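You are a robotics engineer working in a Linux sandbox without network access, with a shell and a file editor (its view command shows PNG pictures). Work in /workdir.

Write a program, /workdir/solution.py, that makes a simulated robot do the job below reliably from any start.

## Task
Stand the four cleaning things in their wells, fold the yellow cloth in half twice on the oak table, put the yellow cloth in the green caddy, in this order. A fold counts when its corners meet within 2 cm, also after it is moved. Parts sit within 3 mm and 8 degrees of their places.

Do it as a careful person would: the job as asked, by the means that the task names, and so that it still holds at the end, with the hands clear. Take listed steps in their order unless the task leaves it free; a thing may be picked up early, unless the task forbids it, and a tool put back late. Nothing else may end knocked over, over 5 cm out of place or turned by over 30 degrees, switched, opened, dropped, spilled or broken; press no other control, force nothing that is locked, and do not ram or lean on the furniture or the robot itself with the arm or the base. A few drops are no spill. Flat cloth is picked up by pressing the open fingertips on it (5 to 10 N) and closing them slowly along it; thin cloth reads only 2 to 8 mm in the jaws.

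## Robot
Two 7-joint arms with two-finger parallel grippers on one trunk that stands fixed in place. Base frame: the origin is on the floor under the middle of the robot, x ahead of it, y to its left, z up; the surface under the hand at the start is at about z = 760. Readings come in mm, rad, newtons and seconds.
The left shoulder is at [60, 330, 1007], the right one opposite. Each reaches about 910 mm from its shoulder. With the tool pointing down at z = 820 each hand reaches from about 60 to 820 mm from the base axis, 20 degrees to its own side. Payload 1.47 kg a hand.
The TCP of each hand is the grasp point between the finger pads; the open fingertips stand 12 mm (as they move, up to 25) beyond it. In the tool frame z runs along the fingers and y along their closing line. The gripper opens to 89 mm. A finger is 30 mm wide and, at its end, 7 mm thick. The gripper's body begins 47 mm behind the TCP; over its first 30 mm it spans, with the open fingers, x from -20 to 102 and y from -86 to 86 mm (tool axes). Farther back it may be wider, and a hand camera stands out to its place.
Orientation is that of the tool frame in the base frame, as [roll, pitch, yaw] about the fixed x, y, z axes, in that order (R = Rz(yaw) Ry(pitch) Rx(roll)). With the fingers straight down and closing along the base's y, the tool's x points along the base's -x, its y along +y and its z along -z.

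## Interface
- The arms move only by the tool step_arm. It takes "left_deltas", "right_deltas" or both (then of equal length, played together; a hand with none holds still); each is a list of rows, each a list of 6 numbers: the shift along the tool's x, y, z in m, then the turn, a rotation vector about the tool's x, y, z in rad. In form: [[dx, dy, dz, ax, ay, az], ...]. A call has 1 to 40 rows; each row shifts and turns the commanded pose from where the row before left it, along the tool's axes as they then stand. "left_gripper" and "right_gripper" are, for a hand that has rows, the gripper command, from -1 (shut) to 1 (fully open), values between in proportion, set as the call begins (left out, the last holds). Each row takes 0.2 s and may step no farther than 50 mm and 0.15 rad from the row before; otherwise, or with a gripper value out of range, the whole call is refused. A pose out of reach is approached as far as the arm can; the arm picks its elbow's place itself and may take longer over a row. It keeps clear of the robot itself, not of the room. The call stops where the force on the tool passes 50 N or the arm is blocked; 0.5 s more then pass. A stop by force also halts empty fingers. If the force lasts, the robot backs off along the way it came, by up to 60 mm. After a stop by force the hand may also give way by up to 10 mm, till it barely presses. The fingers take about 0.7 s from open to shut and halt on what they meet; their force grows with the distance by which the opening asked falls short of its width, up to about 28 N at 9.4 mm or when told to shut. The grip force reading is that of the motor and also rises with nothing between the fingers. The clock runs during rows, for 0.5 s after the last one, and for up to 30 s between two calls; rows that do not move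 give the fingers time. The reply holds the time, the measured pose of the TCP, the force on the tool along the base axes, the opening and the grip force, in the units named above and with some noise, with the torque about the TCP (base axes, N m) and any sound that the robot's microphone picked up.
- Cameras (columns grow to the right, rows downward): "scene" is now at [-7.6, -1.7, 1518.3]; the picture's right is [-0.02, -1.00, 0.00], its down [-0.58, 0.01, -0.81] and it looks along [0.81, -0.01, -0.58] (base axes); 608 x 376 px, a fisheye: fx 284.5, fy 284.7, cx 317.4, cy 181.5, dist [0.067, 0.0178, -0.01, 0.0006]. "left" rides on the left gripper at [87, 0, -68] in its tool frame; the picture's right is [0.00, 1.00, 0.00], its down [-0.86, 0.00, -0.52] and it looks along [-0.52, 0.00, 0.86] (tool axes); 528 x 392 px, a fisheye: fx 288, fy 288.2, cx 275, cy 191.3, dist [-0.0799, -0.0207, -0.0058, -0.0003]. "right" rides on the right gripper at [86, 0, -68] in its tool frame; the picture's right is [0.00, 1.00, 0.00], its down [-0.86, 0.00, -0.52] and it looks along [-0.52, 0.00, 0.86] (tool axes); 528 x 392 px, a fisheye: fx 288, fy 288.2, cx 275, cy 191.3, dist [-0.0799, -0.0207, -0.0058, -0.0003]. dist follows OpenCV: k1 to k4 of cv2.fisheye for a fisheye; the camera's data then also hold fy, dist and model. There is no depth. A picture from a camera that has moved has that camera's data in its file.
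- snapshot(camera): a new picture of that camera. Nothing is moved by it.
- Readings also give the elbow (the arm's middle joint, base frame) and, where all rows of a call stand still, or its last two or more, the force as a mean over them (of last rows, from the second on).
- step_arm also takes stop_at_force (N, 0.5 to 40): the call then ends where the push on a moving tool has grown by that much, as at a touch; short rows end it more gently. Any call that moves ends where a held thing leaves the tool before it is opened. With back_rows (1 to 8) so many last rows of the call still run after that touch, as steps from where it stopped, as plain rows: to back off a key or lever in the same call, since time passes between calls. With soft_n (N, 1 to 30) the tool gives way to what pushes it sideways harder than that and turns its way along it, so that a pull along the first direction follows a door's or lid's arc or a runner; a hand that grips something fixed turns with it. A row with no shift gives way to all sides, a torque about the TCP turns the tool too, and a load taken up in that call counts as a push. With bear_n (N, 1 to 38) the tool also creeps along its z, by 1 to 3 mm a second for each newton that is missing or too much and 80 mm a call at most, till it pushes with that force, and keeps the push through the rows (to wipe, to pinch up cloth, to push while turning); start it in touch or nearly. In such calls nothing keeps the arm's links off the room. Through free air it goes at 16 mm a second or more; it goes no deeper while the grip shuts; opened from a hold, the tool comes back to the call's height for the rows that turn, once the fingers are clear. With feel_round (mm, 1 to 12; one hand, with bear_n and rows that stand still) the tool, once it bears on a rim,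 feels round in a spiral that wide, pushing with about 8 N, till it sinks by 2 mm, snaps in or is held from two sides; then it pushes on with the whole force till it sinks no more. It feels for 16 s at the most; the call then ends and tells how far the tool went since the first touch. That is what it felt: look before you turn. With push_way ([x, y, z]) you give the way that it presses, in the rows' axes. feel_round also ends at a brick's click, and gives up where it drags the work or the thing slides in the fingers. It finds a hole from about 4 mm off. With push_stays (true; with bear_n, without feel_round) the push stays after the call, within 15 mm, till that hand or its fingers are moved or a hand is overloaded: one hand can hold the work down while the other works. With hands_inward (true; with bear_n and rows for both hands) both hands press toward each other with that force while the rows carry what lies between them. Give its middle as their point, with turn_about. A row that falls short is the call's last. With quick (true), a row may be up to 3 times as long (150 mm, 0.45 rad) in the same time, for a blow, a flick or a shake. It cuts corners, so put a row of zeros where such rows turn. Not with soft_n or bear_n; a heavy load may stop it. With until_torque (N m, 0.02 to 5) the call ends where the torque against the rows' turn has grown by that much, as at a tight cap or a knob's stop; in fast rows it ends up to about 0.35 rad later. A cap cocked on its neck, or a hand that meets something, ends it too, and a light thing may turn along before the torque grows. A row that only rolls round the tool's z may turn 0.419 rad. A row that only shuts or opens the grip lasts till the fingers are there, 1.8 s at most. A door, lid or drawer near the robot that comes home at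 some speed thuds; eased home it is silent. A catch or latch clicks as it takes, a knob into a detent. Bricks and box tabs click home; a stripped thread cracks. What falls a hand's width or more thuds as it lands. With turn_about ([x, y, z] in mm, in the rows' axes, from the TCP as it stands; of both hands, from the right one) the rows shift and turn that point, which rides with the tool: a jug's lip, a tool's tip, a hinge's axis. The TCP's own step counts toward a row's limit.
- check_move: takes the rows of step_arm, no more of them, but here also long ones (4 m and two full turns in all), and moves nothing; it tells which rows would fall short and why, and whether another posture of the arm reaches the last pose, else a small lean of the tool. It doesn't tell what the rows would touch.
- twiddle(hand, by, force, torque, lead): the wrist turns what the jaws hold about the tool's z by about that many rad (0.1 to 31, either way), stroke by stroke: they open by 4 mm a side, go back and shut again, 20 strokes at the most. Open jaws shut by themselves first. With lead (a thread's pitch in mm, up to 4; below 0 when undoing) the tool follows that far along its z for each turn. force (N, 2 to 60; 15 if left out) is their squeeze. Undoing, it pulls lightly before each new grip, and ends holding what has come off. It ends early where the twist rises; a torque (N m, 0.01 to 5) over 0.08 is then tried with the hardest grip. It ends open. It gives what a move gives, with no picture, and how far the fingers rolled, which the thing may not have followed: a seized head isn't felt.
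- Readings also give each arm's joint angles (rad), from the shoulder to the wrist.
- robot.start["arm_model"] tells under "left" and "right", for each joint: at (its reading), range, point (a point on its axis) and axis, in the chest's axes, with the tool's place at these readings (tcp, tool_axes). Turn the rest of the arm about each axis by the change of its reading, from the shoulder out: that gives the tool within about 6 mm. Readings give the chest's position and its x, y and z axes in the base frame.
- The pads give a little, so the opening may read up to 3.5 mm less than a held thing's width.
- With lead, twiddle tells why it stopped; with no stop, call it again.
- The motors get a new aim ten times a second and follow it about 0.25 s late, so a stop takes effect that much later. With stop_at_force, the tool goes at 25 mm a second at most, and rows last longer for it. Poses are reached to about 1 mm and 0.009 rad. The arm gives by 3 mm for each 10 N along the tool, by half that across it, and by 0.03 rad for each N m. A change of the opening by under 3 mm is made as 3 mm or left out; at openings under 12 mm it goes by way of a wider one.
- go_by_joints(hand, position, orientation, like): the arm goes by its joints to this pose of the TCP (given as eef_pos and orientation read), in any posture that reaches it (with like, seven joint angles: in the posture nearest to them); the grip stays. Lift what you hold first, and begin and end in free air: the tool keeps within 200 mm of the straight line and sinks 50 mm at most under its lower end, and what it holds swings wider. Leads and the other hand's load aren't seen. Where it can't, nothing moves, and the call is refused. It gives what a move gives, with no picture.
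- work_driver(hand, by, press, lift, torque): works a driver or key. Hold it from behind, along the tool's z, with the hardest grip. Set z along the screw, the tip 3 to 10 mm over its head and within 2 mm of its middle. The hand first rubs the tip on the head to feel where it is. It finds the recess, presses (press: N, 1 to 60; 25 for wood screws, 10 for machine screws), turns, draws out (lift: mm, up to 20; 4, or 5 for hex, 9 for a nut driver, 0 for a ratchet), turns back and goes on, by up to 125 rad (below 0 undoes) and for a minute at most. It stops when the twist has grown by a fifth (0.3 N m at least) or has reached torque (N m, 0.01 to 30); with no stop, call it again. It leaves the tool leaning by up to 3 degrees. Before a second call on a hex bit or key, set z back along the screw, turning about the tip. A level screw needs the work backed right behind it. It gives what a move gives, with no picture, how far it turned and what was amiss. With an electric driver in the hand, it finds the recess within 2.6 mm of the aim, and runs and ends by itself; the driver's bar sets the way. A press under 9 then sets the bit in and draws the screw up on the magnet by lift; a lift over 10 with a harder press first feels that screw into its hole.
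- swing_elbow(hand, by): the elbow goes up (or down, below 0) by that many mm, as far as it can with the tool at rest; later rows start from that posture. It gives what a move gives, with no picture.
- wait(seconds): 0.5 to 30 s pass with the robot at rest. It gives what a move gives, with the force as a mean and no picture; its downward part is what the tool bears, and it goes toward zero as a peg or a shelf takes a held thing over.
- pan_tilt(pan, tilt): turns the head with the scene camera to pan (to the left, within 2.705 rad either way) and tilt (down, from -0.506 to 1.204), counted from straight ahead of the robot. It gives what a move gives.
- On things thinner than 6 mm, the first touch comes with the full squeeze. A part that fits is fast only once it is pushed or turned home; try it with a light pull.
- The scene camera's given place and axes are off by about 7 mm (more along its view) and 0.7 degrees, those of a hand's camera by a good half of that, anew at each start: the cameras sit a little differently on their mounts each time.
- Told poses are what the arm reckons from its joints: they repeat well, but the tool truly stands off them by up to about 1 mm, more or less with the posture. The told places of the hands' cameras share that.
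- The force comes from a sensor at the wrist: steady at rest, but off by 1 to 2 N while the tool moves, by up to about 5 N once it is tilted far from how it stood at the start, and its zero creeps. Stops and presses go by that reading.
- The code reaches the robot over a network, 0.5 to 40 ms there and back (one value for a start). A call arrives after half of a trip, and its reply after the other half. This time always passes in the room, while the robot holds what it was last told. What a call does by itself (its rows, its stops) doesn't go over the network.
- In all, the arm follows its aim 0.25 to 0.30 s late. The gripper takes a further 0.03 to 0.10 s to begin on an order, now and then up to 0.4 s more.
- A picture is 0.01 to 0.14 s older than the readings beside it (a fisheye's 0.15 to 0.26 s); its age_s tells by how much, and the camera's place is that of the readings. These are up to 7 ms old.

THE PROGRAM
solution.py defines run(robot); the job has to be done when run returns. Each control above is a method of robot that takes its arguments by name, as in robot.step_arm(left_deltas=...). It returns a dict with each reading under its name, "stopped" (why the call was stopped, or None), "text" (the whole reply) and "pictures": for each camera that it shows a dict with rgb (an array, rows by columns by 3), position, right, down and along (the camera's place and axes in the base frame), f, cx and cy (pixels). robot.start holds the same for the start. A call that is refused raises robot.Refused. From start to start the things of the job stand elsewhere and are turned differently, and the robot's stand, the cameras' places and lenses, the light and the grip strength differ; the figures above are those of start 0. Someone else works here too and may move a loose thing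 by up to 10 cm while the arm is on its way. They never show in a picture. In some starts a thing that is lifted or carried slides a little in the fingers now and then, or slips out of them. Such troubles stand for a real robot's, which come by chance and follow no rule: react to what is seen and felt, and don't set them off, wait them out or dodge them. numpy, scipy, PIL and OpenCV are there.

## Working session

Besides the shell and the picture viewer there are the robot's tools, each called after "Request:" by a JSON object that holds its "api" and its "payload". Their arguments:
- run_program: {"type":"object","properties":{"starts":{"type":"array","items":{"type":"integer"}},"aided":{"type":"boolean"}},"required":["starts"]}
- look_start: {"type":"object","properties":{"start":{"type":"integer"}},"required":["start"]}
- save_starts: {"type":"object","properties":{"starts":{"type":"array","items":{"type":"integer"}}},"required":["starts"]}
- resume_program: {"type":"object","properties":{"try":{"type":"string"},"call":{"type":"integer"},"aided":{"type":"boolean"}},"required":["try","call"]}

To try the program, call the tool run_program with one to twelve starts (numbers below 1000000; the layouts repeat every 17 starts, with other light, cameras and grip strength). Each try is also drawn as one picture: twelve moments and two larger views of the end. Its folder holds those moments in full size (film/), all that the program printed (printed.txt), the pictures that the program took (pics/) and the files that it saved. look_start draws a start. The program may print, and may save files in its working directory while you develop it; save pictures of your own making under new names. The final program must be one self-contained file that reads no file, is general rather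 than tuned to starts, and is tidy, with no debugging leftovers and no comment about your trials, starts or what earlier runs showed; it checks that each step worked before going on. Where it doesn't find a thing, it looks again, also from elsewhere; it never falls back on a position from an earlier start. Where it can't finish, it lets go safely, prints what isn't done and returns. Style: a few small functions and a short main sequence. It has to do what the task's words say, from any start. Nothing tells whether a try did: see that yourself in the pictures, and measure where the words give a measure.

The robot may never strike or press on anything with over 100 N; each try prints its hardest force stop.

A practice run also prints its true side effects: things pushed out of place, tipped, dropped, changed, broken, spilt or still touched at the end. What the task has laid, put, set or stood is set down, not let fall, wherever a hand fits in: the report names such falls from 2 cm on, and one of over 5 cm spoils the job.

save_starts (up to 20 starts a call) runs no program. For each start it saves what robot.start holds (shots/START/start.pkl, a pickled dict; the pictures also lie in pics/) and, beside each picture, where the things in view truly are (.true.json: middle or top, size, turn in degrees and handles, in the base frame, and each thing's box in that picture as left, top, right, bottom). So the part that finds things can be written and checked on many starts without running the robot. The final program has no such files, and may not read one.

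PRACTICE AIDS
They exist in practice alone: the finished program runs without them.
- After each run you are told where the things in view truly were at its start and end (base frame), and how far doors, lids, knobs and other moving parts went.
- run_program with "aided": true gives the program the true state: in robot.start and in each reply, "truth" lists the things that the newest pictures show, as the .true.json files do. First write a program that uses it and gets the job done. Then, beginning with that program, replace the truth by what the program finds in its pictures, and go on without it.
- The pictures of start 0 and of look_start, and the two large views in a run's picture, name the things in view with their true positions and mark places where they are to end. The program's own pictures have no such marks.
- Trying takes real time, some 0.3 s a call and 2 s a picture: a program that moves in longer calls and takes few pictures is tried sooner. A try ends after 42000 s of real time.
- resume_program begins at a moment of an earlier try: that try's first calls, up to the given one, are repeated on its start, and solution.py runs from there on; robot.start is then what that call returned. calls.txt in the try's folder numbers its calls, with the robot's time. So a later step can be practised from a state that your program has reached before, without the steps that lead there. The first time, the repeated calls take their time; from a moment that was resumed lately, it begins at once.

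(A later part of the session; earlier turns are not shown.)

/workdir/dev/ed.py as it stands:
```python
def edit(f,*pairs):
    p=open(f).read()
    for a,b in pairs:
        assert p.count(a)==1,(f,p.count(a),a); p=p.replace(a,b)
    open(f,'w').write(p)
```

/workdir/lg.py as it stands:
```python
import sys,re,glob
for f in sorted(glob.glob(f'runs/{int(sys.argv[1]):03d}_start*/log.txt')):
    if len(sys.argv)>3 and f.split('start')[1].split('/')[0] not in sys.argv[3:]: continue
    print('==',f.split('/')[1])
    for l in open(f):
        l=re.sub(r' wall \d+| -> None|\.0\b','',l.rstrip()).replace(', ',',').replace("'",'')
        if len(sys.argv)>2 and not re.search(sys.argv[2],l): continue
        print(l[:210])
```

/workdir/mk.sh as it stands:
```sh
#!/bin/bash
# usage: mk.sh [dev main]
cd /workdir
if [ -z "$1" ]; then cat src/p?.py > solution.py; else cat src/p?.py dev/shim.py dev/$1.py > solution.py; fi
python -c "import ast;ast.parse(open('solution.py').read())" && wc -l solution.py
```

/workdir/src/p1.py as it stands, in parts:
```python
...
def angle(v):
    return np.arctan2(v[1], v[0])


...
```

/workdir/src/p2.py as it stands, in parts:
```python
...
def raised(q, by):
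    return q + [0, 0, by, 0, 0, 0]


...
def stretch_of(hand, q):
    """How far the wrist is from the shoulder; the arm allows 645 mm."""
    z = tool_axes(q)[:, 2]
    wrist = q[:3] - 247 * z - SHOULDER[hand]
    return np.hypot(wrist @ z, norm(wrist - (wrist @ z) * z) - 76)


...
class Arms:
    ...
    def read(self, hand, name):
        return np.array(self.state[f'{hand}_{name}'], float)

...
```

```bash
cd /workdir; cat src/p5.py
```

```text
# ---------------------------------------------------------------- handling the cloth

LEG = 116.5  # the cloth that is left on either side of a pinch at its middle
INSET = 36  # from the corners of the folded cloth to the grip that carries it


def tips_at(hand, xy, height, yaw, lean=(0, 0), limit=620):
    """The pose with the shut fingertips at this height over the table."""
    return reaching(hand, at_height(xy, TABLE + height), yaw, lean, (0, 0, TIP), limit)


def tips_of(q):
    return q[:3] + TIP * tool_axes(q)[:, 2]


def setback(opening):
    """How far open fingertips stand behind shut ones."""
    return np.interp(opening, [35, 44, 67, 89], [0, .9, 4.9, 12])


def cloth_lane(bench):
    """The y of the middle of the bare lane, as near to both arms as can be, in which the cloth is worked."""
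    rim = bench.caddy.point(*np.meshgrid([-126, 126], [-96, 96]))[..., 1].min()
    left = min(-60, rim - 22, *(bench.caddy.well(item)[1] - 100 for item in ITEMS))
    for y in np.arange(left - SIDE / 2, -450, -4):
        if np.sum(abs(bench.bare - y) < SIDE / 2 + 16) >= SIDE / 2 + 15:
            return y
    raise Failed('there is no room to spread the cloth')


def overlook(bench):
    """Looks down on the cloth with the right hand and returns its outline."""
    for aside in ((0, 0), (0, 0), (0, 0), (0, -200), (150, 0), (-100, 100)):
        centre = np.add(bench.cloth, aside)
        bench.arms.move({RIGHT: viewpoint(RIGHT, centre - [62, 0], 1160, -pi)}, opening=0)
        bench.view = bench.arms.look(RIGHT)
        outline = outline_in(bench.view, centre)
        if outline is not None:
            bench.cloth = middle_of(outline)
            if norm((bench.cloth - centre) * [1, .3]) < 35:
                return outline
    raise Failed('the cloth is not to be seen')


def press_level(arms, hands, force):
    """Presses the open fingers down and tips each hand till both of its fingers bear alike."""
    def twist(hand):
        return tool_axes(arms.pose(hand))[:, 0] @ arms.read(hand, 'torque')
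    free = {hand: twist(hand) for hand in hands}
    arms.stay(hands, 5, bear_n=force)
    for _ in range(3):
        uneven = {hand: twist(hand) - free[hand] for hand in hands}
        if all(abs(uneven[hand]) < .07 and arms.read(hand, 'contact_force')[2] > force / 2 for hand in hands):
            break
        arms.step({hand: [[0, 0, 0, .07 * uneven[hand], 0, 0], [0] * 6, [0] * 6] for hand in hands}, bear_n=force)


def slide(arms, start, yaw, way, opening=76):
    """Presses the right hand's open fingers on the cloth and slides it along a way of places and turns."""
    down = tips_at(RIGHT, start, 7 - setback(opening), yaw, limit=640)
    arms.move({RIGHT: tips_at(RIGHT, start, 70, yaw)}, {RIGHT: down}, opening=opening)
    press_level(arms, [RIGHT], 6)
    q = arms.pose(RIGHT)
    arms.attempt(*({RIGHT: q + [*(xy - start), 0, turn, 0, 0]} for xy, turn in way), stride=20, bear_n=6)
    arms.lift([RIGHT], 70)


def pinch_place(hand, xy, yaw, opening):
    """The pose with both open fingertips on the table, leaning about the closing line if the arm needs it."""
    outward = heading(yaw) * np.sign(heading(yaw) @ (xy - SHOULDER[hand][:2]))
    for lean in np.arange(0, .6, .02):
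        q = tips_at(hand, xy + min(8, 80 * lean) * outward, 15 * np.sin(lean) - setback(opening), yaw, lean * outward, 999)
        if stretch_of(hand, raised(q, 20)) < 640:
            break
    return q


def pinch(arms, places, opening, thickness=1.5):
    """Pinches up a ridge of cloth at each hand's place and tells whether all hands hold one this thick."""
    hands = list(places)
    arms.move({hand: reaching(hand, q[:3] + [0, 0, 60], q[3], q[4:], limit=642) for hand, q in places.items()}, opening=opening)
    arms.move({hand: raised(q, 7) for hand, q in places.items()})
    press_level(arms, hands, 8)
    arms.stay(hands, 2, bear_n=8, opening=0)
    arms.attempt({hand: raised(arms.pose(hand), 12) for hand in hands})
    return all(thickness < arms.read(hand, 'grip_width') < 7 for hand in hands)


def unpinch(arms, hands, opening, onward=0):
    """Opens the fingers while they press on the cloth, which draws its ridge flat."""
    count = int(np.ceil(opening / 18))
    arms.stay(hands, 4, bear_n=7)
    for k in range(count):
        rows = {hand: [[*tool_axes(arms.pose(hand))[0] * onward / count / 3000, 0, 0, 0]] * 3 for hand in hands}
        arms.step(rows, opening=opening * (k + 1) / count, bear_n=7)
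    arms.lift(hands, 50, stride=25)


def draw_taut(arms, holding_at, span):
    """Parts the hands, which hold the cloth between them, till it pulls. Returns a span just short of that."""
    def tension():
        return (arms.read(RIGHT, 'contact_force') - arms.read(LEFT, 'contact_force'))[1] / 2
    slack = tension()
    for span in np.arange(span + 7, SIDE + 20, 7):
        arms.move(holding_at(span))
        if tension() > slack + .6:
            return span - 5.5
    raise Failed('the cloth has slipped from a hand')


def fetch_heap(bench):
    """Slides the heap till the left hand can reach its corner. Returns its outline."""
    for _ in range(4):
        outline = overlook(bench)
        corners = heap_corners(outline)
        shift = np.minimum([bench.edge + 180, bench.lane + 110] - corners[LEFT], [0, 200])
        if norm(corners[LEFT] - [30, 0] - SHOULDER[LEFT][:2]) < 725 or norm(shift) < 45:
            break
        corner, along = side_from(outline, corners[LEFT], 1)
        start = corner + 70 * along + 52 * turned(along, pi / 2)
        slide(bench.arms, start, wrap(angle(along), -1.5 * pi), [(start + shift, 0)], 60)
    return outline


def bare_corners(bench, outline):
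    """Draws the heap's corners out from under pleats that lie across their hem. Returns its outline."""
    for hand in BOTH * 2:
        corner = heap_corners(outline)[hand]
        along = covered_hem(outline, corner, WAY[hand])
        if along is not None:
            out = np.maximum(corner - 40 * along, [bench.edge + 12, -np.inf])
            slide(bench.arms, corner + 2 * along, wrap(angle(along), -1.5 * pi, pi), [(out, 0)], 0)
            outline = overlook(bench)
    return outline


def take_corner(arms, hand, outline):
    """Pinches the side of the cloth next to a corner and tells whether that worked."""
    way, straight = WAY[hand], ACROSS if hand == LEFT else -pi / 2

    def place(inward, opening):
        yaw = straight + wrap(angle(along) - pi)
        return pinch_place(hand, corner + inward * along + 5 * turned(along, way * pi / 2), yaw, opening)
    corner, along = side_from(outline, heap_corners(outline)[hand], way)
    for inward, opening in ((29, 42), (44, 50), (58, 50), (36, 56)):
        q = place(inward, opening)
        arms.move({hand: reaching(hand, q[:3] + [0, 0, 110], q[3], q[4:], limit=642)}, opening=opening)
        outline = outline_in(arms.look(hand), corner)
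        if outline is None or norm(outline - corner, axis=1).min() > 30:
            return False
        near = outline[norm(outline - corner, axis=1) < 36]
        corner, along = side_from(outline, outermost(near, angle(along) - way * .75 * pi), way)
        if pinch(arms, {hand: place(inward, opening)}, opening):
            return True
        unpinch(arms, [hand], opening + 6)
    return False


def take_corners(bench):
    """Takes the heap by the two corners of its open hem."""
    arms = bench.arms
    for _ in range(3):
        outline = bare_corners(bench, fetch_heap(bench))
        arms.park(RIGHT)
        if take_corner(arms, LEFT, outline):
            q = arms.pose(LEFT)
            arms.move({LEFT: tips_at(LEFT, tips_of(q)[:2], 25, q[3], -.5 * heading(q[3]))})
            if take_corner(arms, RIGHT, outline):
                return
            arms.move({LEFT: q})
            unpinch(arms, [LEFT], 48)
        arms.park(LEFT)
    raise Failed('its corners cannot be pinched')


def spread(bench):
    """Takes the heap up by two corners and draws it flat onto the table over the front edge."""
    arms = bench.arms

    def holding_at(x, span, height):
        lean = .15 * (height > 20)
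        return {LEFT: tips_at(LEFT, (bench.edge + x, bench.lane + span / 2), height, ACROSS, (0, -lean)),
                RIGHT: tips_at(RIGHT, (bench.edge + x, bench.lane - span / 2), height, -pi / 2, (0, lean))}
    bench.lane = cloth_lane(bench)
    take_corners(bench)
    arms.lift(BOTH, 90, stride=30)
    arms.move(holding_at(60, 245, 285), stride=30)
    span = draw_taut(arms, lambda span: holding_at(60, span, 285), 245)
    arms.move(*(holding_at(x, span, height) for x, height in ((-50, 285), (-50, 90), (60, 35), (230, 22))), stride=35)
    arms.move(holding_at(238, span, 7), stride=12)
    unpinch(arms, BOTH, 36, 11)
    bench.cloth = (bench.edge + 135, bench.lane)
    arms.park(LEFT)


def pinch_middles(bench, opening, thickness, slack):
    """Pinches both sides of the flat cloth and tells whether each pinch is at the middle of its side."""
    def leg(hand):
        tips = tips_of(arms.pose(hand))[:2]
        near = outline_in(arms.look(hand), tips - LEG * onward, 70)
        return 0 if near is None else (tips - outermost(near, WAY[hand] * .75 * pi)) @ onward
    arms, outline, places = bench.arms, overlook(bench), {}
    corners, onward = near_corners(bench.view, outline)
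    if abs(norm(corners[LEFT] - corners[RIGHT]) - SIDE) > 30:
        raise Failed('the cloth does not lie flat')
    for hand in BOTH:
        outward, rest = turned(onward, WAY[hand] * pi / 2), SIDE / 2 + .7 - (outline - corners[hand]) @ onward
        middle = outermost((outline + np.outer(rest, onward))[abs(rest) < 1], angle(outward))
        places[hand] = pinch_place(hand, middle - 9 * outward, ACROSS + angle(onward), opening)
    return pinch(arms, places, opening, thickness) and all(abs(leg(hand) - LEG) < slack for hand in BOTH)


def flatten(bench):
    """Undoes the pinches at the middles, only ever pulling at the near half, which a push would pleat."""
    arms = bench.arms
    reach = [x for x in range(41) if stretch_of(LEFT, arms.pose(LEFT) + [x, 0, 0, 0, 0, 0]) < 644]
    unpinch(arms, BOTH, 80, max(reach, default=0))
    arms.park(LEFT)
    outline = overlook(bench)
    corners, onward = near_corners(bench.view, outline)
    starts = {hand: corners[hand] + turned((30, -14 * WAY[hand]), angle(onward)) for hand in BOTH}
    for height in (60, 8):
        arms.move({hand: tips_at(hand, starts[hand], height, ACROSS, limit=640) for hand in BOTH}, opening=0)
    arms.stay(BOTH, 6, bear_n=6)
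    arms.attempt({hand: arms.pose(hand) + [bench.edge - 12 - corners[hand][0], 0, 0, 0, 0, 0] for hand in BOTH}, stride=8, bear_n=6)
    arms.lift(BOTH, 60)
    arms.park(LEFT)


def fold_once(bench):
    """Lifts the flat cloth by the middles of its sides, so that it hangs double, and lays it down.

    A thick, double ridge is tried for first: it leaves a stiff crease that carries the next fold.
    """
    arms = bench.arms

    def holding_at(x, span, height):
        return {hand: tips_at(hand, (bench.edge + x, bench.lane + side * span / 2), height, ACROSS)
                for hand, side in zip(BOTH, (1, -1))}
    for opening, thickness, slack in ((69, 3.05, 5.5), (71, 3.05, 5.5), (67, 3.05, 5.5), (73, 3.05, 7.5), (69, 1.5, 7.5)):
        if pinch_middles(bench, opening, thickness, slack):
            break
        flatten(bench)
    else:
        raise Failed('its middle cannot be pinched')
    arms.move(holding_at(170, 252, 160), stride=25)
    span = draw_taut(arms, lambda span: holding_at(170, span, 160), 252)
    arms.move(holding_at(195, span, 128), stride=15)
    arms.move(*(holding_at(x, span, height) for x, height in ((145, 105), (90, 55), (45, 8))), stride=20)
    arms.stay(BOTH, opening=25)
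    arms.lift(BOTH, 70, stride=25)
    bench.cloth = (bench.edge + 100, bench.lane)
    arms.park(LEFT)


def check_fold(outline, size):
    """Makes sure that the cloth is of the size that its folds should have left, and returns its box."""
    box = outline is not None and box_of(outline)
    if not box or abs(box.size - size).max() > 30:
        raise Failed('the corners do not meet')
    return box


def turn_to_edge(bench, overhang, size):
    """Gives the folded cloth a quarter turn and slides its near end over the table's edge."""
    box = check_fold(overlook(bench), size)
    length, turn = box.size[1] - 8, pi / 2 - box.yaw
    clear = np.array([bench.edge + length / 2 - 3, min(box.middle[1], bench.lane + SIDE / 2 - .56 * length - 5)])
    bench.cloth = np.array([bench.edge + length / 2 - overhang, bench.lane + 65])
    slide(bench.arms, box.middle, box.yaw - pi,
          [((box.middle + 2 * clear) / 3, .2 * turn), (clear, .45 * turn), (clear, turn), (bench.cloth, turn)])


def square_up(bench, overhang):
    """Slides the folded cloth till it overhangs the table squarely. Returns its near left corner."""
    for attempt in range(6):
        outline = overlook(bench)
        box, corner = box_of(outline), outermost(outline, .75 * pi)
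        excess = bench.edge - overhang - outline[abs(outline[:, 1] - corner[1] + 28) < 20, 0].min()
        if abs(excess) < 4 + attempt / 2 and abs(box.yaw) < .06 + .02 * attempt:
            return corner
        slide(bench.arms, box.middle, box.yaw - pi / 2, [(box.middle + [excess + np.clip(excess, -4, 4), 0], -1.1 * box.yaw)])
    raise Failed('it cannot be brought to the edge')


def swing_of(bench):
    """How far the left hand has to point to the right to reach the cloth at the table's edge."""
    return np.clip((bench.lane + 225) / 400, -.35, 0)


def pitched(bench, x, y, height, pitch):
    """The left hand by its fingertips, pitched down from level, with its closing line in the x-z plane."""
    level = tool_axes(pose((0, 0, 0), ACROSS + swing_of(bench), pi / 2 * heading(swing_of(bench))))
    axes = Rotation.from_rotvec([0, pitch, 0]).as_matrix() @ level
    return {LEFT: pose_of([x, y, TABLE + height] - TIP * axes[:, 2], axes, ACROSS)}


def scoop(bench, overhang, inset, thickness):
    """Grips the overhanging end of the folded cloth by its faces, with all of its layers.

    The overhang has to let a finger under without drooping. Returns the grip's x and y and its depth.
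    """
    arms, x = bench.arms, bench.edge + 4.5 + 15 * swing_of(bench)
    for more in (0, 4, -3, 2):
        corner = square_up(bench, overhang + more)
        y = corner[1] - inset
        way_in = [{LEFT: reaching(LEFT, (x - 25, y + 60, 960), ACROSS)}, pitched(bench, x - 50, y, 120, .45),
                  pitched(bench, x - 50, y, -2.5, .35), pitched(bench, x, y, -2.5, .35)]
        arms.park(RIGHT)
        arms.move(way_in[0], opening=50)
        arms.move(*way_in[1:], stride=30)
        arms.move(pitched(bench, x, y, 21.5, .35), stride=12)
        arms.stay([LEFT], opening=0)
        if arms.read(LEFT, 'grip_width') > thickness:
            return x, y, x - corner[0] + 2
        arms.stay([LEFT], opening=50)
        arms.move(*way_in[::-1], stride=20)
        arms.park(LEFT)
        slide(arms, bench.cloth, -pi / 2, [(bench.cloth + [30, 0], 0)])
    raise Failed('its layers cannot be gripped')


def smooth_flap(bench):
    """Turns back a flap that lies on the folded cloth: one finger pins the cloth, the other one opens into the flap."""
    arms, way = bench.arms, heading(-1.08)
    for inward in ((92, 62), (100, 52)):
        outline = overlook(bench)
        if not has_flap(bench.view, outline):
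            return
        start = outermost(outline, .25 * pi) - inward
        arms.move(*({RIGHT: tips_at(RIGHT, start, height, angle(way) - pi / 2)} for height in (60, 10)))
        arms.stay([RIGHT], 6, bear_n=3)
        for opening in range(11, 89, 11):
            shift = at_height(5.5 * way, setback(opening - 11) - setback(opening)) @ tool_axes(arms.pose(RIGHT))
            arms.step({RIGHT: [[*shift / 1000, 0, 0, 0], [0] * 6]}, opening=opening, bear_n=3)
        arms.lift([RIGHT], 60, stride=25)


def fold_again(bench):
    """Carries the near end of the folded strip over onto its far end."""
    arms = bench.arms
    turn_to_edge(bench, 26, (SIDE / 2, SIDE))
    x, y, depth = scoop(bench, 25, 52, 2.55)

    def stretch(back):
        return stretch_of(LEFT, pitched(bench, x + SIDE - back - 28 - 2 * depth, y, 20, 1.5)[LEFT])
    back = next((back for back in range(0, 70, 5) if stretch(back) < 625), 70)
    way = [(-back / 2, 35, .55), (-back - 15, 55, .7)] if back else []
    way += [(-back - 20 * (back > 0), 85, 1), (10 - back, 120, 1.3), (60 - back, 125, 1.5)]
    arms.move(*(pitched(bench, x + on, y, height, pitch) for on, height, pitch in way), stride=20)
    outline = outline_in(arms.look(LEFT), (x + 120, y))
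    if outline is None or arms.read(LEFT, 'grip_width') < 1.2:
        raise Failed('it has slipped from the jaws')
    far = outermost(outline, .25 * pi)
    x, y = far - [depth + 4, 54]
    arms.move(*(pitched(bench, x - short, y, height, 1.5) for short, height in ((55, 100), (15, 55), (0, 20))), stride=15)
    arms.stay([LEFT], opening=36)
    arms.move(pitched(bench, x + 8, y, 65, 1.4), stride=12)
    bench.cloth = far - SIDE / 4
    arms.park(LEFT)
    smooth_flap(bench)


def lay_in_tray(bench):
    """Lowers the hanging cloth into the tray and lays it down, turned over, so that it cannot curl under."""
    def laying(on, height, lean):
        way = heading(yaw - pi / 2)
        return {LEFT: tips_at(LEFT, tray + on * way + (SIDE / 4 - INSET) * heading(yaw), TRAY - TABLE + height, yaw, -lean * way, 640)}
    arms = bench.arms
    arms.move({LEFT: tips_at(LEFT, arms.pose(LEFT)[:2] + [0, 40], 285, ACROSS)}, stride=30)
    bench.follow_caddy(arms.look(LEFT))
    tray = bench.caddy.point(29)
    yaw = wrap(bench.caddy.yaw, azimuth(LEFT, tray) - pi - .4, pi)
    arms.move(laying(-66, 280, 0), stride=30)
    for sag in (10, 24, 38):
        way = [laying(-66, 170, 0), laying(-66, 128 - sag, .2), laying(-33, 100 - sag, .4),
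               laying(-2, 68 - .6 * sag, .5), laying(27, 36, .45), laying(48, 11, .35)]
        arms.move(*way, stride=18)
        if sag == 38 or arms.look(LEFT).map('yellow', grid(tray + turned((-35, -25), yaw), 10), TRAY + 6).mean() > .5:
            break
        arms.move(*way[::-1], stride=18)
    arms.stay([LEFT], opening=22)
    arms.move(laying(62, 26, .35), laying(74, 55, .35), laying(74, 170, .2), stride=15)


def put_in_caddy(bench):
    """Takes the folded cloth by its open side, next to its corners, and lays it into the caddy."""
    turn_to_edge(bench, 23, SIDE / 2)
    x, y, _ = scoop(bench, 23, INSET, 4.15)
    bench.arms.move(*(pitched(bench, x + on, y, height, pitch)
                      for on, height, pitch in ((5, 60, .7), (35, 130, 1.2), (55, 200, 1.4))), stride=25)
    lay_in_tray(bench)
    outline = outline_in(bench.look_at_caddy(), bench.caddy.point(29), 130, TRAY + 6)
    if norm(check_fold(outline, SIDE / 2).middle - bench.caddy.point(29)) > 35:
        raise Failed('it does not lie in the tray')
```

```bash
cd /workdir; cat dev/r5.py; cat dev/m4.py; cat dev/shim.py; python lg.py 056 . | head -40
```

```text
def pinch_place(hand, xy, yaw, opening):
    outward = heading(yaw) * np.sign(heading(yaw) @ (xy - SHOULDER[hand][:2]))
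    for lean in np.arange(0, .6, .02):
        q = tips_at(hand, xy + min(8, 80 * lean) * outward, 15 * np.sin(lean) - setback(opening), yaw, lean * outward, 999)
        if stretch_of(hand, raised(q, 12)) < 646:
            break
    if hand==LEFT: log('   lean',lean,'stretch',stretch_of(hand,q))
    return q
def _body(robot):
    bench=_bench(robot); e=bench.edge
    for pull in (20,20,17,14,0):
        pinch_middles(bench,69,3.05,5.5); log('   pose',bench.arms.pose(LEFT))
        if pull: bench.edge=e+12-pull; flatten(bench); bench.edge=e
_CLOTH=('overlook','fetch_heap','take_corner','pinch','spread','fold_once','square_up','scoop','fold_again','put_in_caddy','draw_taut','slide','pinch_middles','smooth_flap','flatten')
_watch('fit_mount','pick_item','insert_item','in_well','stand_items','fetch_heap','covered_hem','pinch','pinch_middles','spread','fold_once','square_up','scoop','fold_again','put_in_caddy','draw_taut','slide','cloth_lane','check_fold','let_go','has_flap','smooth_flap','flatten')
STEPS=tuple((n,globals().get(f.__name__,f)) for n,f in STEPS)
if globals().get('_NOITEMS'): STEPS=STEPS[:1]+STEPS[2:]
_r0=_r
def _r(x):
    if isinstance(x,np.ndarray) and x.size>12: return '.'
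    if isinstance(x,np.bool_): return bool(x)
    return _r0(x)
_tr=_truth
def _truth(n,a):
    t=_tr('overlook',a) if n=='put_in_caddy' else _tr(n,a)
    return t+(['w',_S['s']['left_grip_width'],_S['s']['right_grip_width']] if n in('pinch','scoop','draw_taut') else [])
_p=pinch
def pinch(arms,places,*w):
    o0=np.array(_T['yellow cloth']['own_corners'])[:,:2]
    r=_p(arms,places,*w)
    if len(places)==2:
        o=np.array(_T['yellow cloth']['own_corners'])[:,:2]; L=[]
        for h,i in((LEFT,0),(RIGHT,1)):
            q=arms.pose(h); e=heading(q[3]+pi/2); e*=np.sign(e[0]); L+=[(tips_of(q)[:2]-o[i])@e]
        log('   legs',L,'aim',[(tips_of(places[h])[:2]-o0[i])@-heading(places[h][3]+pi/2) for i,h in enumerate(BOTH)],'act',[(tips_of(arms.pose(h))[:2]-o0[i])@-heading(places[h][3]+pi/2) for i,h in enumerate(BOTH)])
    return r
_st=Arms.stay
def _stay(self,hands,count=1,**o):
    r=_st(self,hands,count,**o)
    if o=={'opening':0}: log('   shut',self.read(LEFT,'grip_width'),self.read(LEFT,'gripper_force'))
    return r
Arms.stay=_stay
_fc=Bench.follow_caddy
def _follow(self,*a):
    r=_fc(self,*a); t=_T.get('green caddy')
    if t and (r or self.view is not None): log('   follow',r,self.caddy.middle-t['centre'][:2],wrap(self.caddy.yaw-np.radians(t['yaw'])))
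    return r
Bench.follow_caddy=_follow
_run=run
def _body(robot):
    _run(robot); log('FINAL',*_tr('overlook',[]),_tr('caddy',[]))
def run(robot): _main(robot,_body)


# ======== development shim
import time, traceback, json, pickle, warnings
warnings.simplefilter('ignore')
_LOG = open('log.txt', 'w'); _T = {}; _S = {'calls': 0, 'pics': [], 't0': time.time(), 'stack': []}
def _r(x):
    if isinstance(x, (np.ndarray, float, np.floating)): return np.round(x, 2 if np.max(np.abs(x), initial=0) < 10 else 1).tolist()
    if isinstance(x, Item): return x.name
    if isinstance(x, (tuple, list)): return [_r(y) for y in x]
    if isinstance(x, dict): return {_r(k): _r(v) for k, v in x.items()}
    return x if isinstance(x, (str, int, bool, type(None))) else '.'
def log(*a): print(*[_r(x) for x in a], file=_LOG, flush=True)
class _Spy:
    def __init__(s, r): s.r = r; s.start = r.start; s.Refused = r.Refused; s.note(r.start)
    def note(s, rep):
        for x in rep.get('truth') or []: _T[x['name'] + ('T' if 'top' in x else '')] = x
        if 'left_eef_pos' in rep: _S['s'] = rep
    def __getattr__(s, n):
        def f(**k):
            rep = getattr(s.r, n)(**k); s.note(rep); _S['calls'] += 1
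            if n == 'snapshot':
                _S['pics'].append(dict(call=_S['calls'], cam=k['camera'], where=[f.name for f in traceback.extract_stack()[:-1] if 'solution' in f.filename and f.name not in ('g', 'run', 'look')],
                    state={a: b for a, b in _S['s'].items() if a.startswith(('left_', 'right_'))}, truth={a: b for a, b in _T.items() if a in _KEEP}))
                json.dump(_S['pics'], open('pics.json', 'w'))
            elif rep.get('stopped') or 'feel_round' in k:
                log('   ! call', _S['calls'], [a for a in k if not a.endswith(('deltas', 'gripper'))], (rep.get("stopped") or "")[:110].replace("the force on the tool changed by as much as was asked; the commanded pose now li","touch"), *_hands([h for h in BOTH if h + '_deltas' in k]), rep['text'][:260] if 'feel_round' in k else '')
            return rep
        return f
_KEEP = [i.name for i in ITEMS] + ['green caddy', 'yellow cloth']
def _hands(hs=BOTH):
    s = _S['s']; return [f"{h[0]}{np.round(s[h+'_eef_pos'],1).tolist()} F{s[h+'_contact_force']} w{s[h+'_grip_width']}" for h in hs]
def _truth(name, a):
    it = [x for x in a if isinstance(x, Item)]
    if it and it[0].name in _T:
        t = _T[it[0].name]; return ['T', t['centre'], t.get('tilt')]
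    if 'caddy' in name and 'green caddy' in _T: return ['T', _T['green caddy']['centre'][:2], round(np.radians(_T['green caddy']['yaw']) % (2 * pi), 3)]
    c = _T.get('yellow cloth')
    if c and name in _CLOTH:
        o = np.array(c['own_corners']); return ['T', o.astype(int).tolist(), 'gaps', [round(float(norm(o[i] - o[j]))) for i, j in ((0, 3), (1, 2), (0, 1), (2, 3))], 'max', round(float(norm(o[:, None] - o, axis=2).max())), c['lies_open']]
    return []
_CLOTH = ()
def _watch(*names):
    for name in names:
        def make(f, name):
            def g(*a, **k):
                try: r = f(*a, **k)
                except Exception as e:
                    log('XX', name, repr(e)[:160], 'line', [t.lineno for t in traceback.extract_tb(e.__traceback__) if t.name != 'g'], *_hands(), *_truth(name, a), 'c', _S['calls']); raise
                log(name, *[x for x in a if isinstance(x, (Item, str))], '->', r, *_truth(name, a), 'c', _S['calls'], 't', _S['s']['t']); return r
            return g
        if name in globals(): globals()[name] = make(globals()[name], name)
def _main(robot, body):
    try: body(_Spy(robot))
    except Exception: log('EXC', [l.strip() for l in traceback.format_exc().splitlines() if 'line' in l or l[0] != ' '][-4:])
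    log('END t', _S['s']['t'], 'wall', round(time.time() - _S['t0']))
_mv=Arms.move
def _move(self,*g,**o):
    try: return _mv(self,*g,**o)
    except Failed as e:
        if 'reach' in str(e):
            log('   SHORT',g[-1],{h:self.pose(h) for h in g[-1]},[self.state[h+'_joint angles'] for h in g[-1]],self.state['text'][:200])
            st=self.step; self.step=lambda rows,**k:log('   CHECK',self.robot.check_move(**{h+'_deltas':rows[h].tolist() for h in rows})['text'][:900])
            self.attempt(g[-1]); self.step=st
        raise
Arms.move=_move
== 056_start114
fit_mount -> [2.76,1.43,-5.78,0.92,-0.49,-0.2]
fit_mount -> [-2.26,1.48,-4.86,0.11,0.35,2.07]
cloth_lane -> -330.3
   lean 0.04 stretch 645.3
pinch -> True T [[455,-170,761],[455,-461,762],[654,-469,761],[689,-182,761]] gaps [234,199,291,289] max 364 0.76 w 3.5 3.5 c 9 t 266
   legs [117.3,115.2] aim [144.5,144.5] act [143.3,144.2]
pinch_middles -> True T [[455,-170,761],[455,-461,762],[654,-469,761],[689,-182,761]] gaps [234,199,291,289] max 364 0.76 c 13 t 268
   pose [572.4,-186.5,790.6,-4.7,-0,-0]
flatten T [[416,-173,757],[416,-461,760],[662,-467,761],[710,-182,762]] gaps [294,246,288,289] max 405 0.95 c 32 t 298.4
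   lean 0 stretch 643.3
pinch -> True T [[445,-173,761],[446,-464,762],[650,-470,761],[679,-180,761]] gaps [234,204,291,291] max 367 0.77 w 3.5 3.5 c 41 t 314.2
   legs [118.1,115.7] aim [146.1,145.9] act [147.1,145.7]
pinch_middles -> True T [[445,-173,761],[446,-464,762],[650,-470,761],[679,-180,761]] gaps [234,204,291,291] max 367 0.77 c 45 t 316.2
   pose [563.4,-184,790.5,-4.7,-0,-0]
   ! call 52 [] stopped in row 2 (right hand): the held thing left the tool; the commanded pose is now the measured one l[563.3,-183.5,821] F[0.4,-0.1,-0.4] w80.1 r[561.5,-460.4,822.4] F[0.2,0.1,0.3] w80.3
flatten T [[417,-173,759],[415,-463,760],[653,-466,761],[710,-186,761]] gaps [293,238,290,286] max 405 0.95 c 65 t 344.6
   lean 0.02 stretch 643
pinch -> True T [[443,-174,761],[443,-465,762],[654,-471,761],[678,-181,761]] gaps [235,211,291,291] max 369 0.79 w 4 4 c 75 t 365
   legs [118.9,116.4] aim [146.5,145.5] act [145,144.4]
pinch_middles -> True T [[443,-174,761],[443,-465,762],[654,-471,761],[678,-181,761]] gaps [235,211,291,291] max 369 0.79 c 79 t 367.1
   pose [562.3,-187.9,789.4,-4.7,-0,-0]
flatten T [[419,-175,761],[419,-465,762],[662,-468,761],[711,-186,761]] gaps [292,243,290,286] max 404 0.95 c 98 t 395.6
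   lean 0.02 stretch 643.7
pinch -> True T [[445,-177,761],[449,-467,762],[665,-472,761],[680,-181,762]] gaps [235,216,290,291] max 368 0.78 w 3.5 3.3 c 108 t 415.2
   legs [118.2,115.5] aim [146.3,146.8] act [144.2,145.5]
pinch_middles -> True T [[445,-177,761],[449,-467,762],[665,-472,761],[680,-181,762]] gaps [235,216,290,291] max 368 0.78 c 112 t 417.3
   pose [563.6,-187.6,789.9,-4.7,-0,-0]
flatten T [[421,-181,761],[423,-469,762],[676,-471,761],[711,-186,762]] gaps [290,253,288,287] max 404 0.95 c 131 t 445.6
   lean 0.04 stretch 643.2
pinch -> True T [[448,-180,761],[452,-471,762],[684,-475,761],[681,-182,761]] gaps [233,232,291,293] max 378 0.81 w 3.5 4.4 c 140 t 463.4
   legs [117.5,115.6] aim [144.9,144.6] act [144.5,144.6]
pinch_middles -> True T [[448,-180,761],[452,-471,762],[684,-475,761],[681,-182,761]] gaps [233,232,291,293] max 378 0.81 c 144 t 465.4
   pose [565.9,-190.8,790.3,-4.7,-0,-0]
END t 465.4
```

```bash
cd /workdir; cp -r src old/src_pre057; python - <<'E'
exec(open('dev/ed.py').read())
edit('src/p5.py',
 ("def pinch_place(hand, xy, yaw, opening):","def pinch_place(hand, xy, yaw, opening, limit=640):"),
 ("if stretch_of(hand, raised(q, 20)) < 640:","if stretch_of(hand, raised(q, 12)) < limit:"),
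 ("ACROSS + angle(onward), opening)","ACROSS + angle(onward), opening, 646)"),
 ("bench.edge - 12 - corners[hand][0]","bench.edge - 16 - corners[hand][0]"))
E
./mk.sh m4; ls runs | tail -30; ls dev
```

```text
1395 solution.py
052_start9
053_start0
053_start11
053_start12
053_start14
053_start2
053_start4
053_start7
053_start9
054_start11
054_start13
054_start15
054_start16
054_start2
054_start4
054_start6
054_start9
055_start103
055_start104
055_start107
055_start109
055_start110
055_start111
055_start112
055_start113
055_start114
055_start115
055_start116
055_start118
056_start114
a34.py
a35.py
a36.py
a37.py
a38.py
a39.py
a40.py
a41.py
a42.py
a43.py
a44.py
a45.py
a46.py
b2.py
base.py
cal.py
cam.py
e1.py
e10.py
e11.py
e12.py
e13.py
e14.py
e15.py
e16.py
e17.py
e18.py
e19.py
e2.py
e20.py
e21.py
e22.py
e23.py
e3.py
e4.py
e5.py
e6.py
e7.py
e8.py
e9.py
ed.py
folds.py
held.pkl
ik.py
l3.py
l4.py
l5.py
l6.py
l7.py
m1.py
m2.py
m3.py
m4.py
m5.py
m6.py
m7.py
mkres.py
mounts.pkl
moved.py
multi.py
off.py
offs.py
r1.py
r2.py
r3.py
r4.py
r5.py
raw.py
res.py
rr.py
shim.py
t1.py
t10.py
t11.py
t12.py
t13.py
t14.py
t15.py
t16.py
t17.py
t18.py
t19.py
t2.py
t20.py
t21.py
t22.py
t23.py
t24.py
t25.py
t26.py
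t3.py
t30.py
t31.py
t32.py
t33.py
t34.py
t35.py
t4.py
t40.py
t41.py
t42.py
t43.py
t44.py
t45.py
t46.py
t47.py
t48.py
t49.py
t5.py
t6.py
t7.py
t8.py
t9.py
tops.py
wrap.py
```

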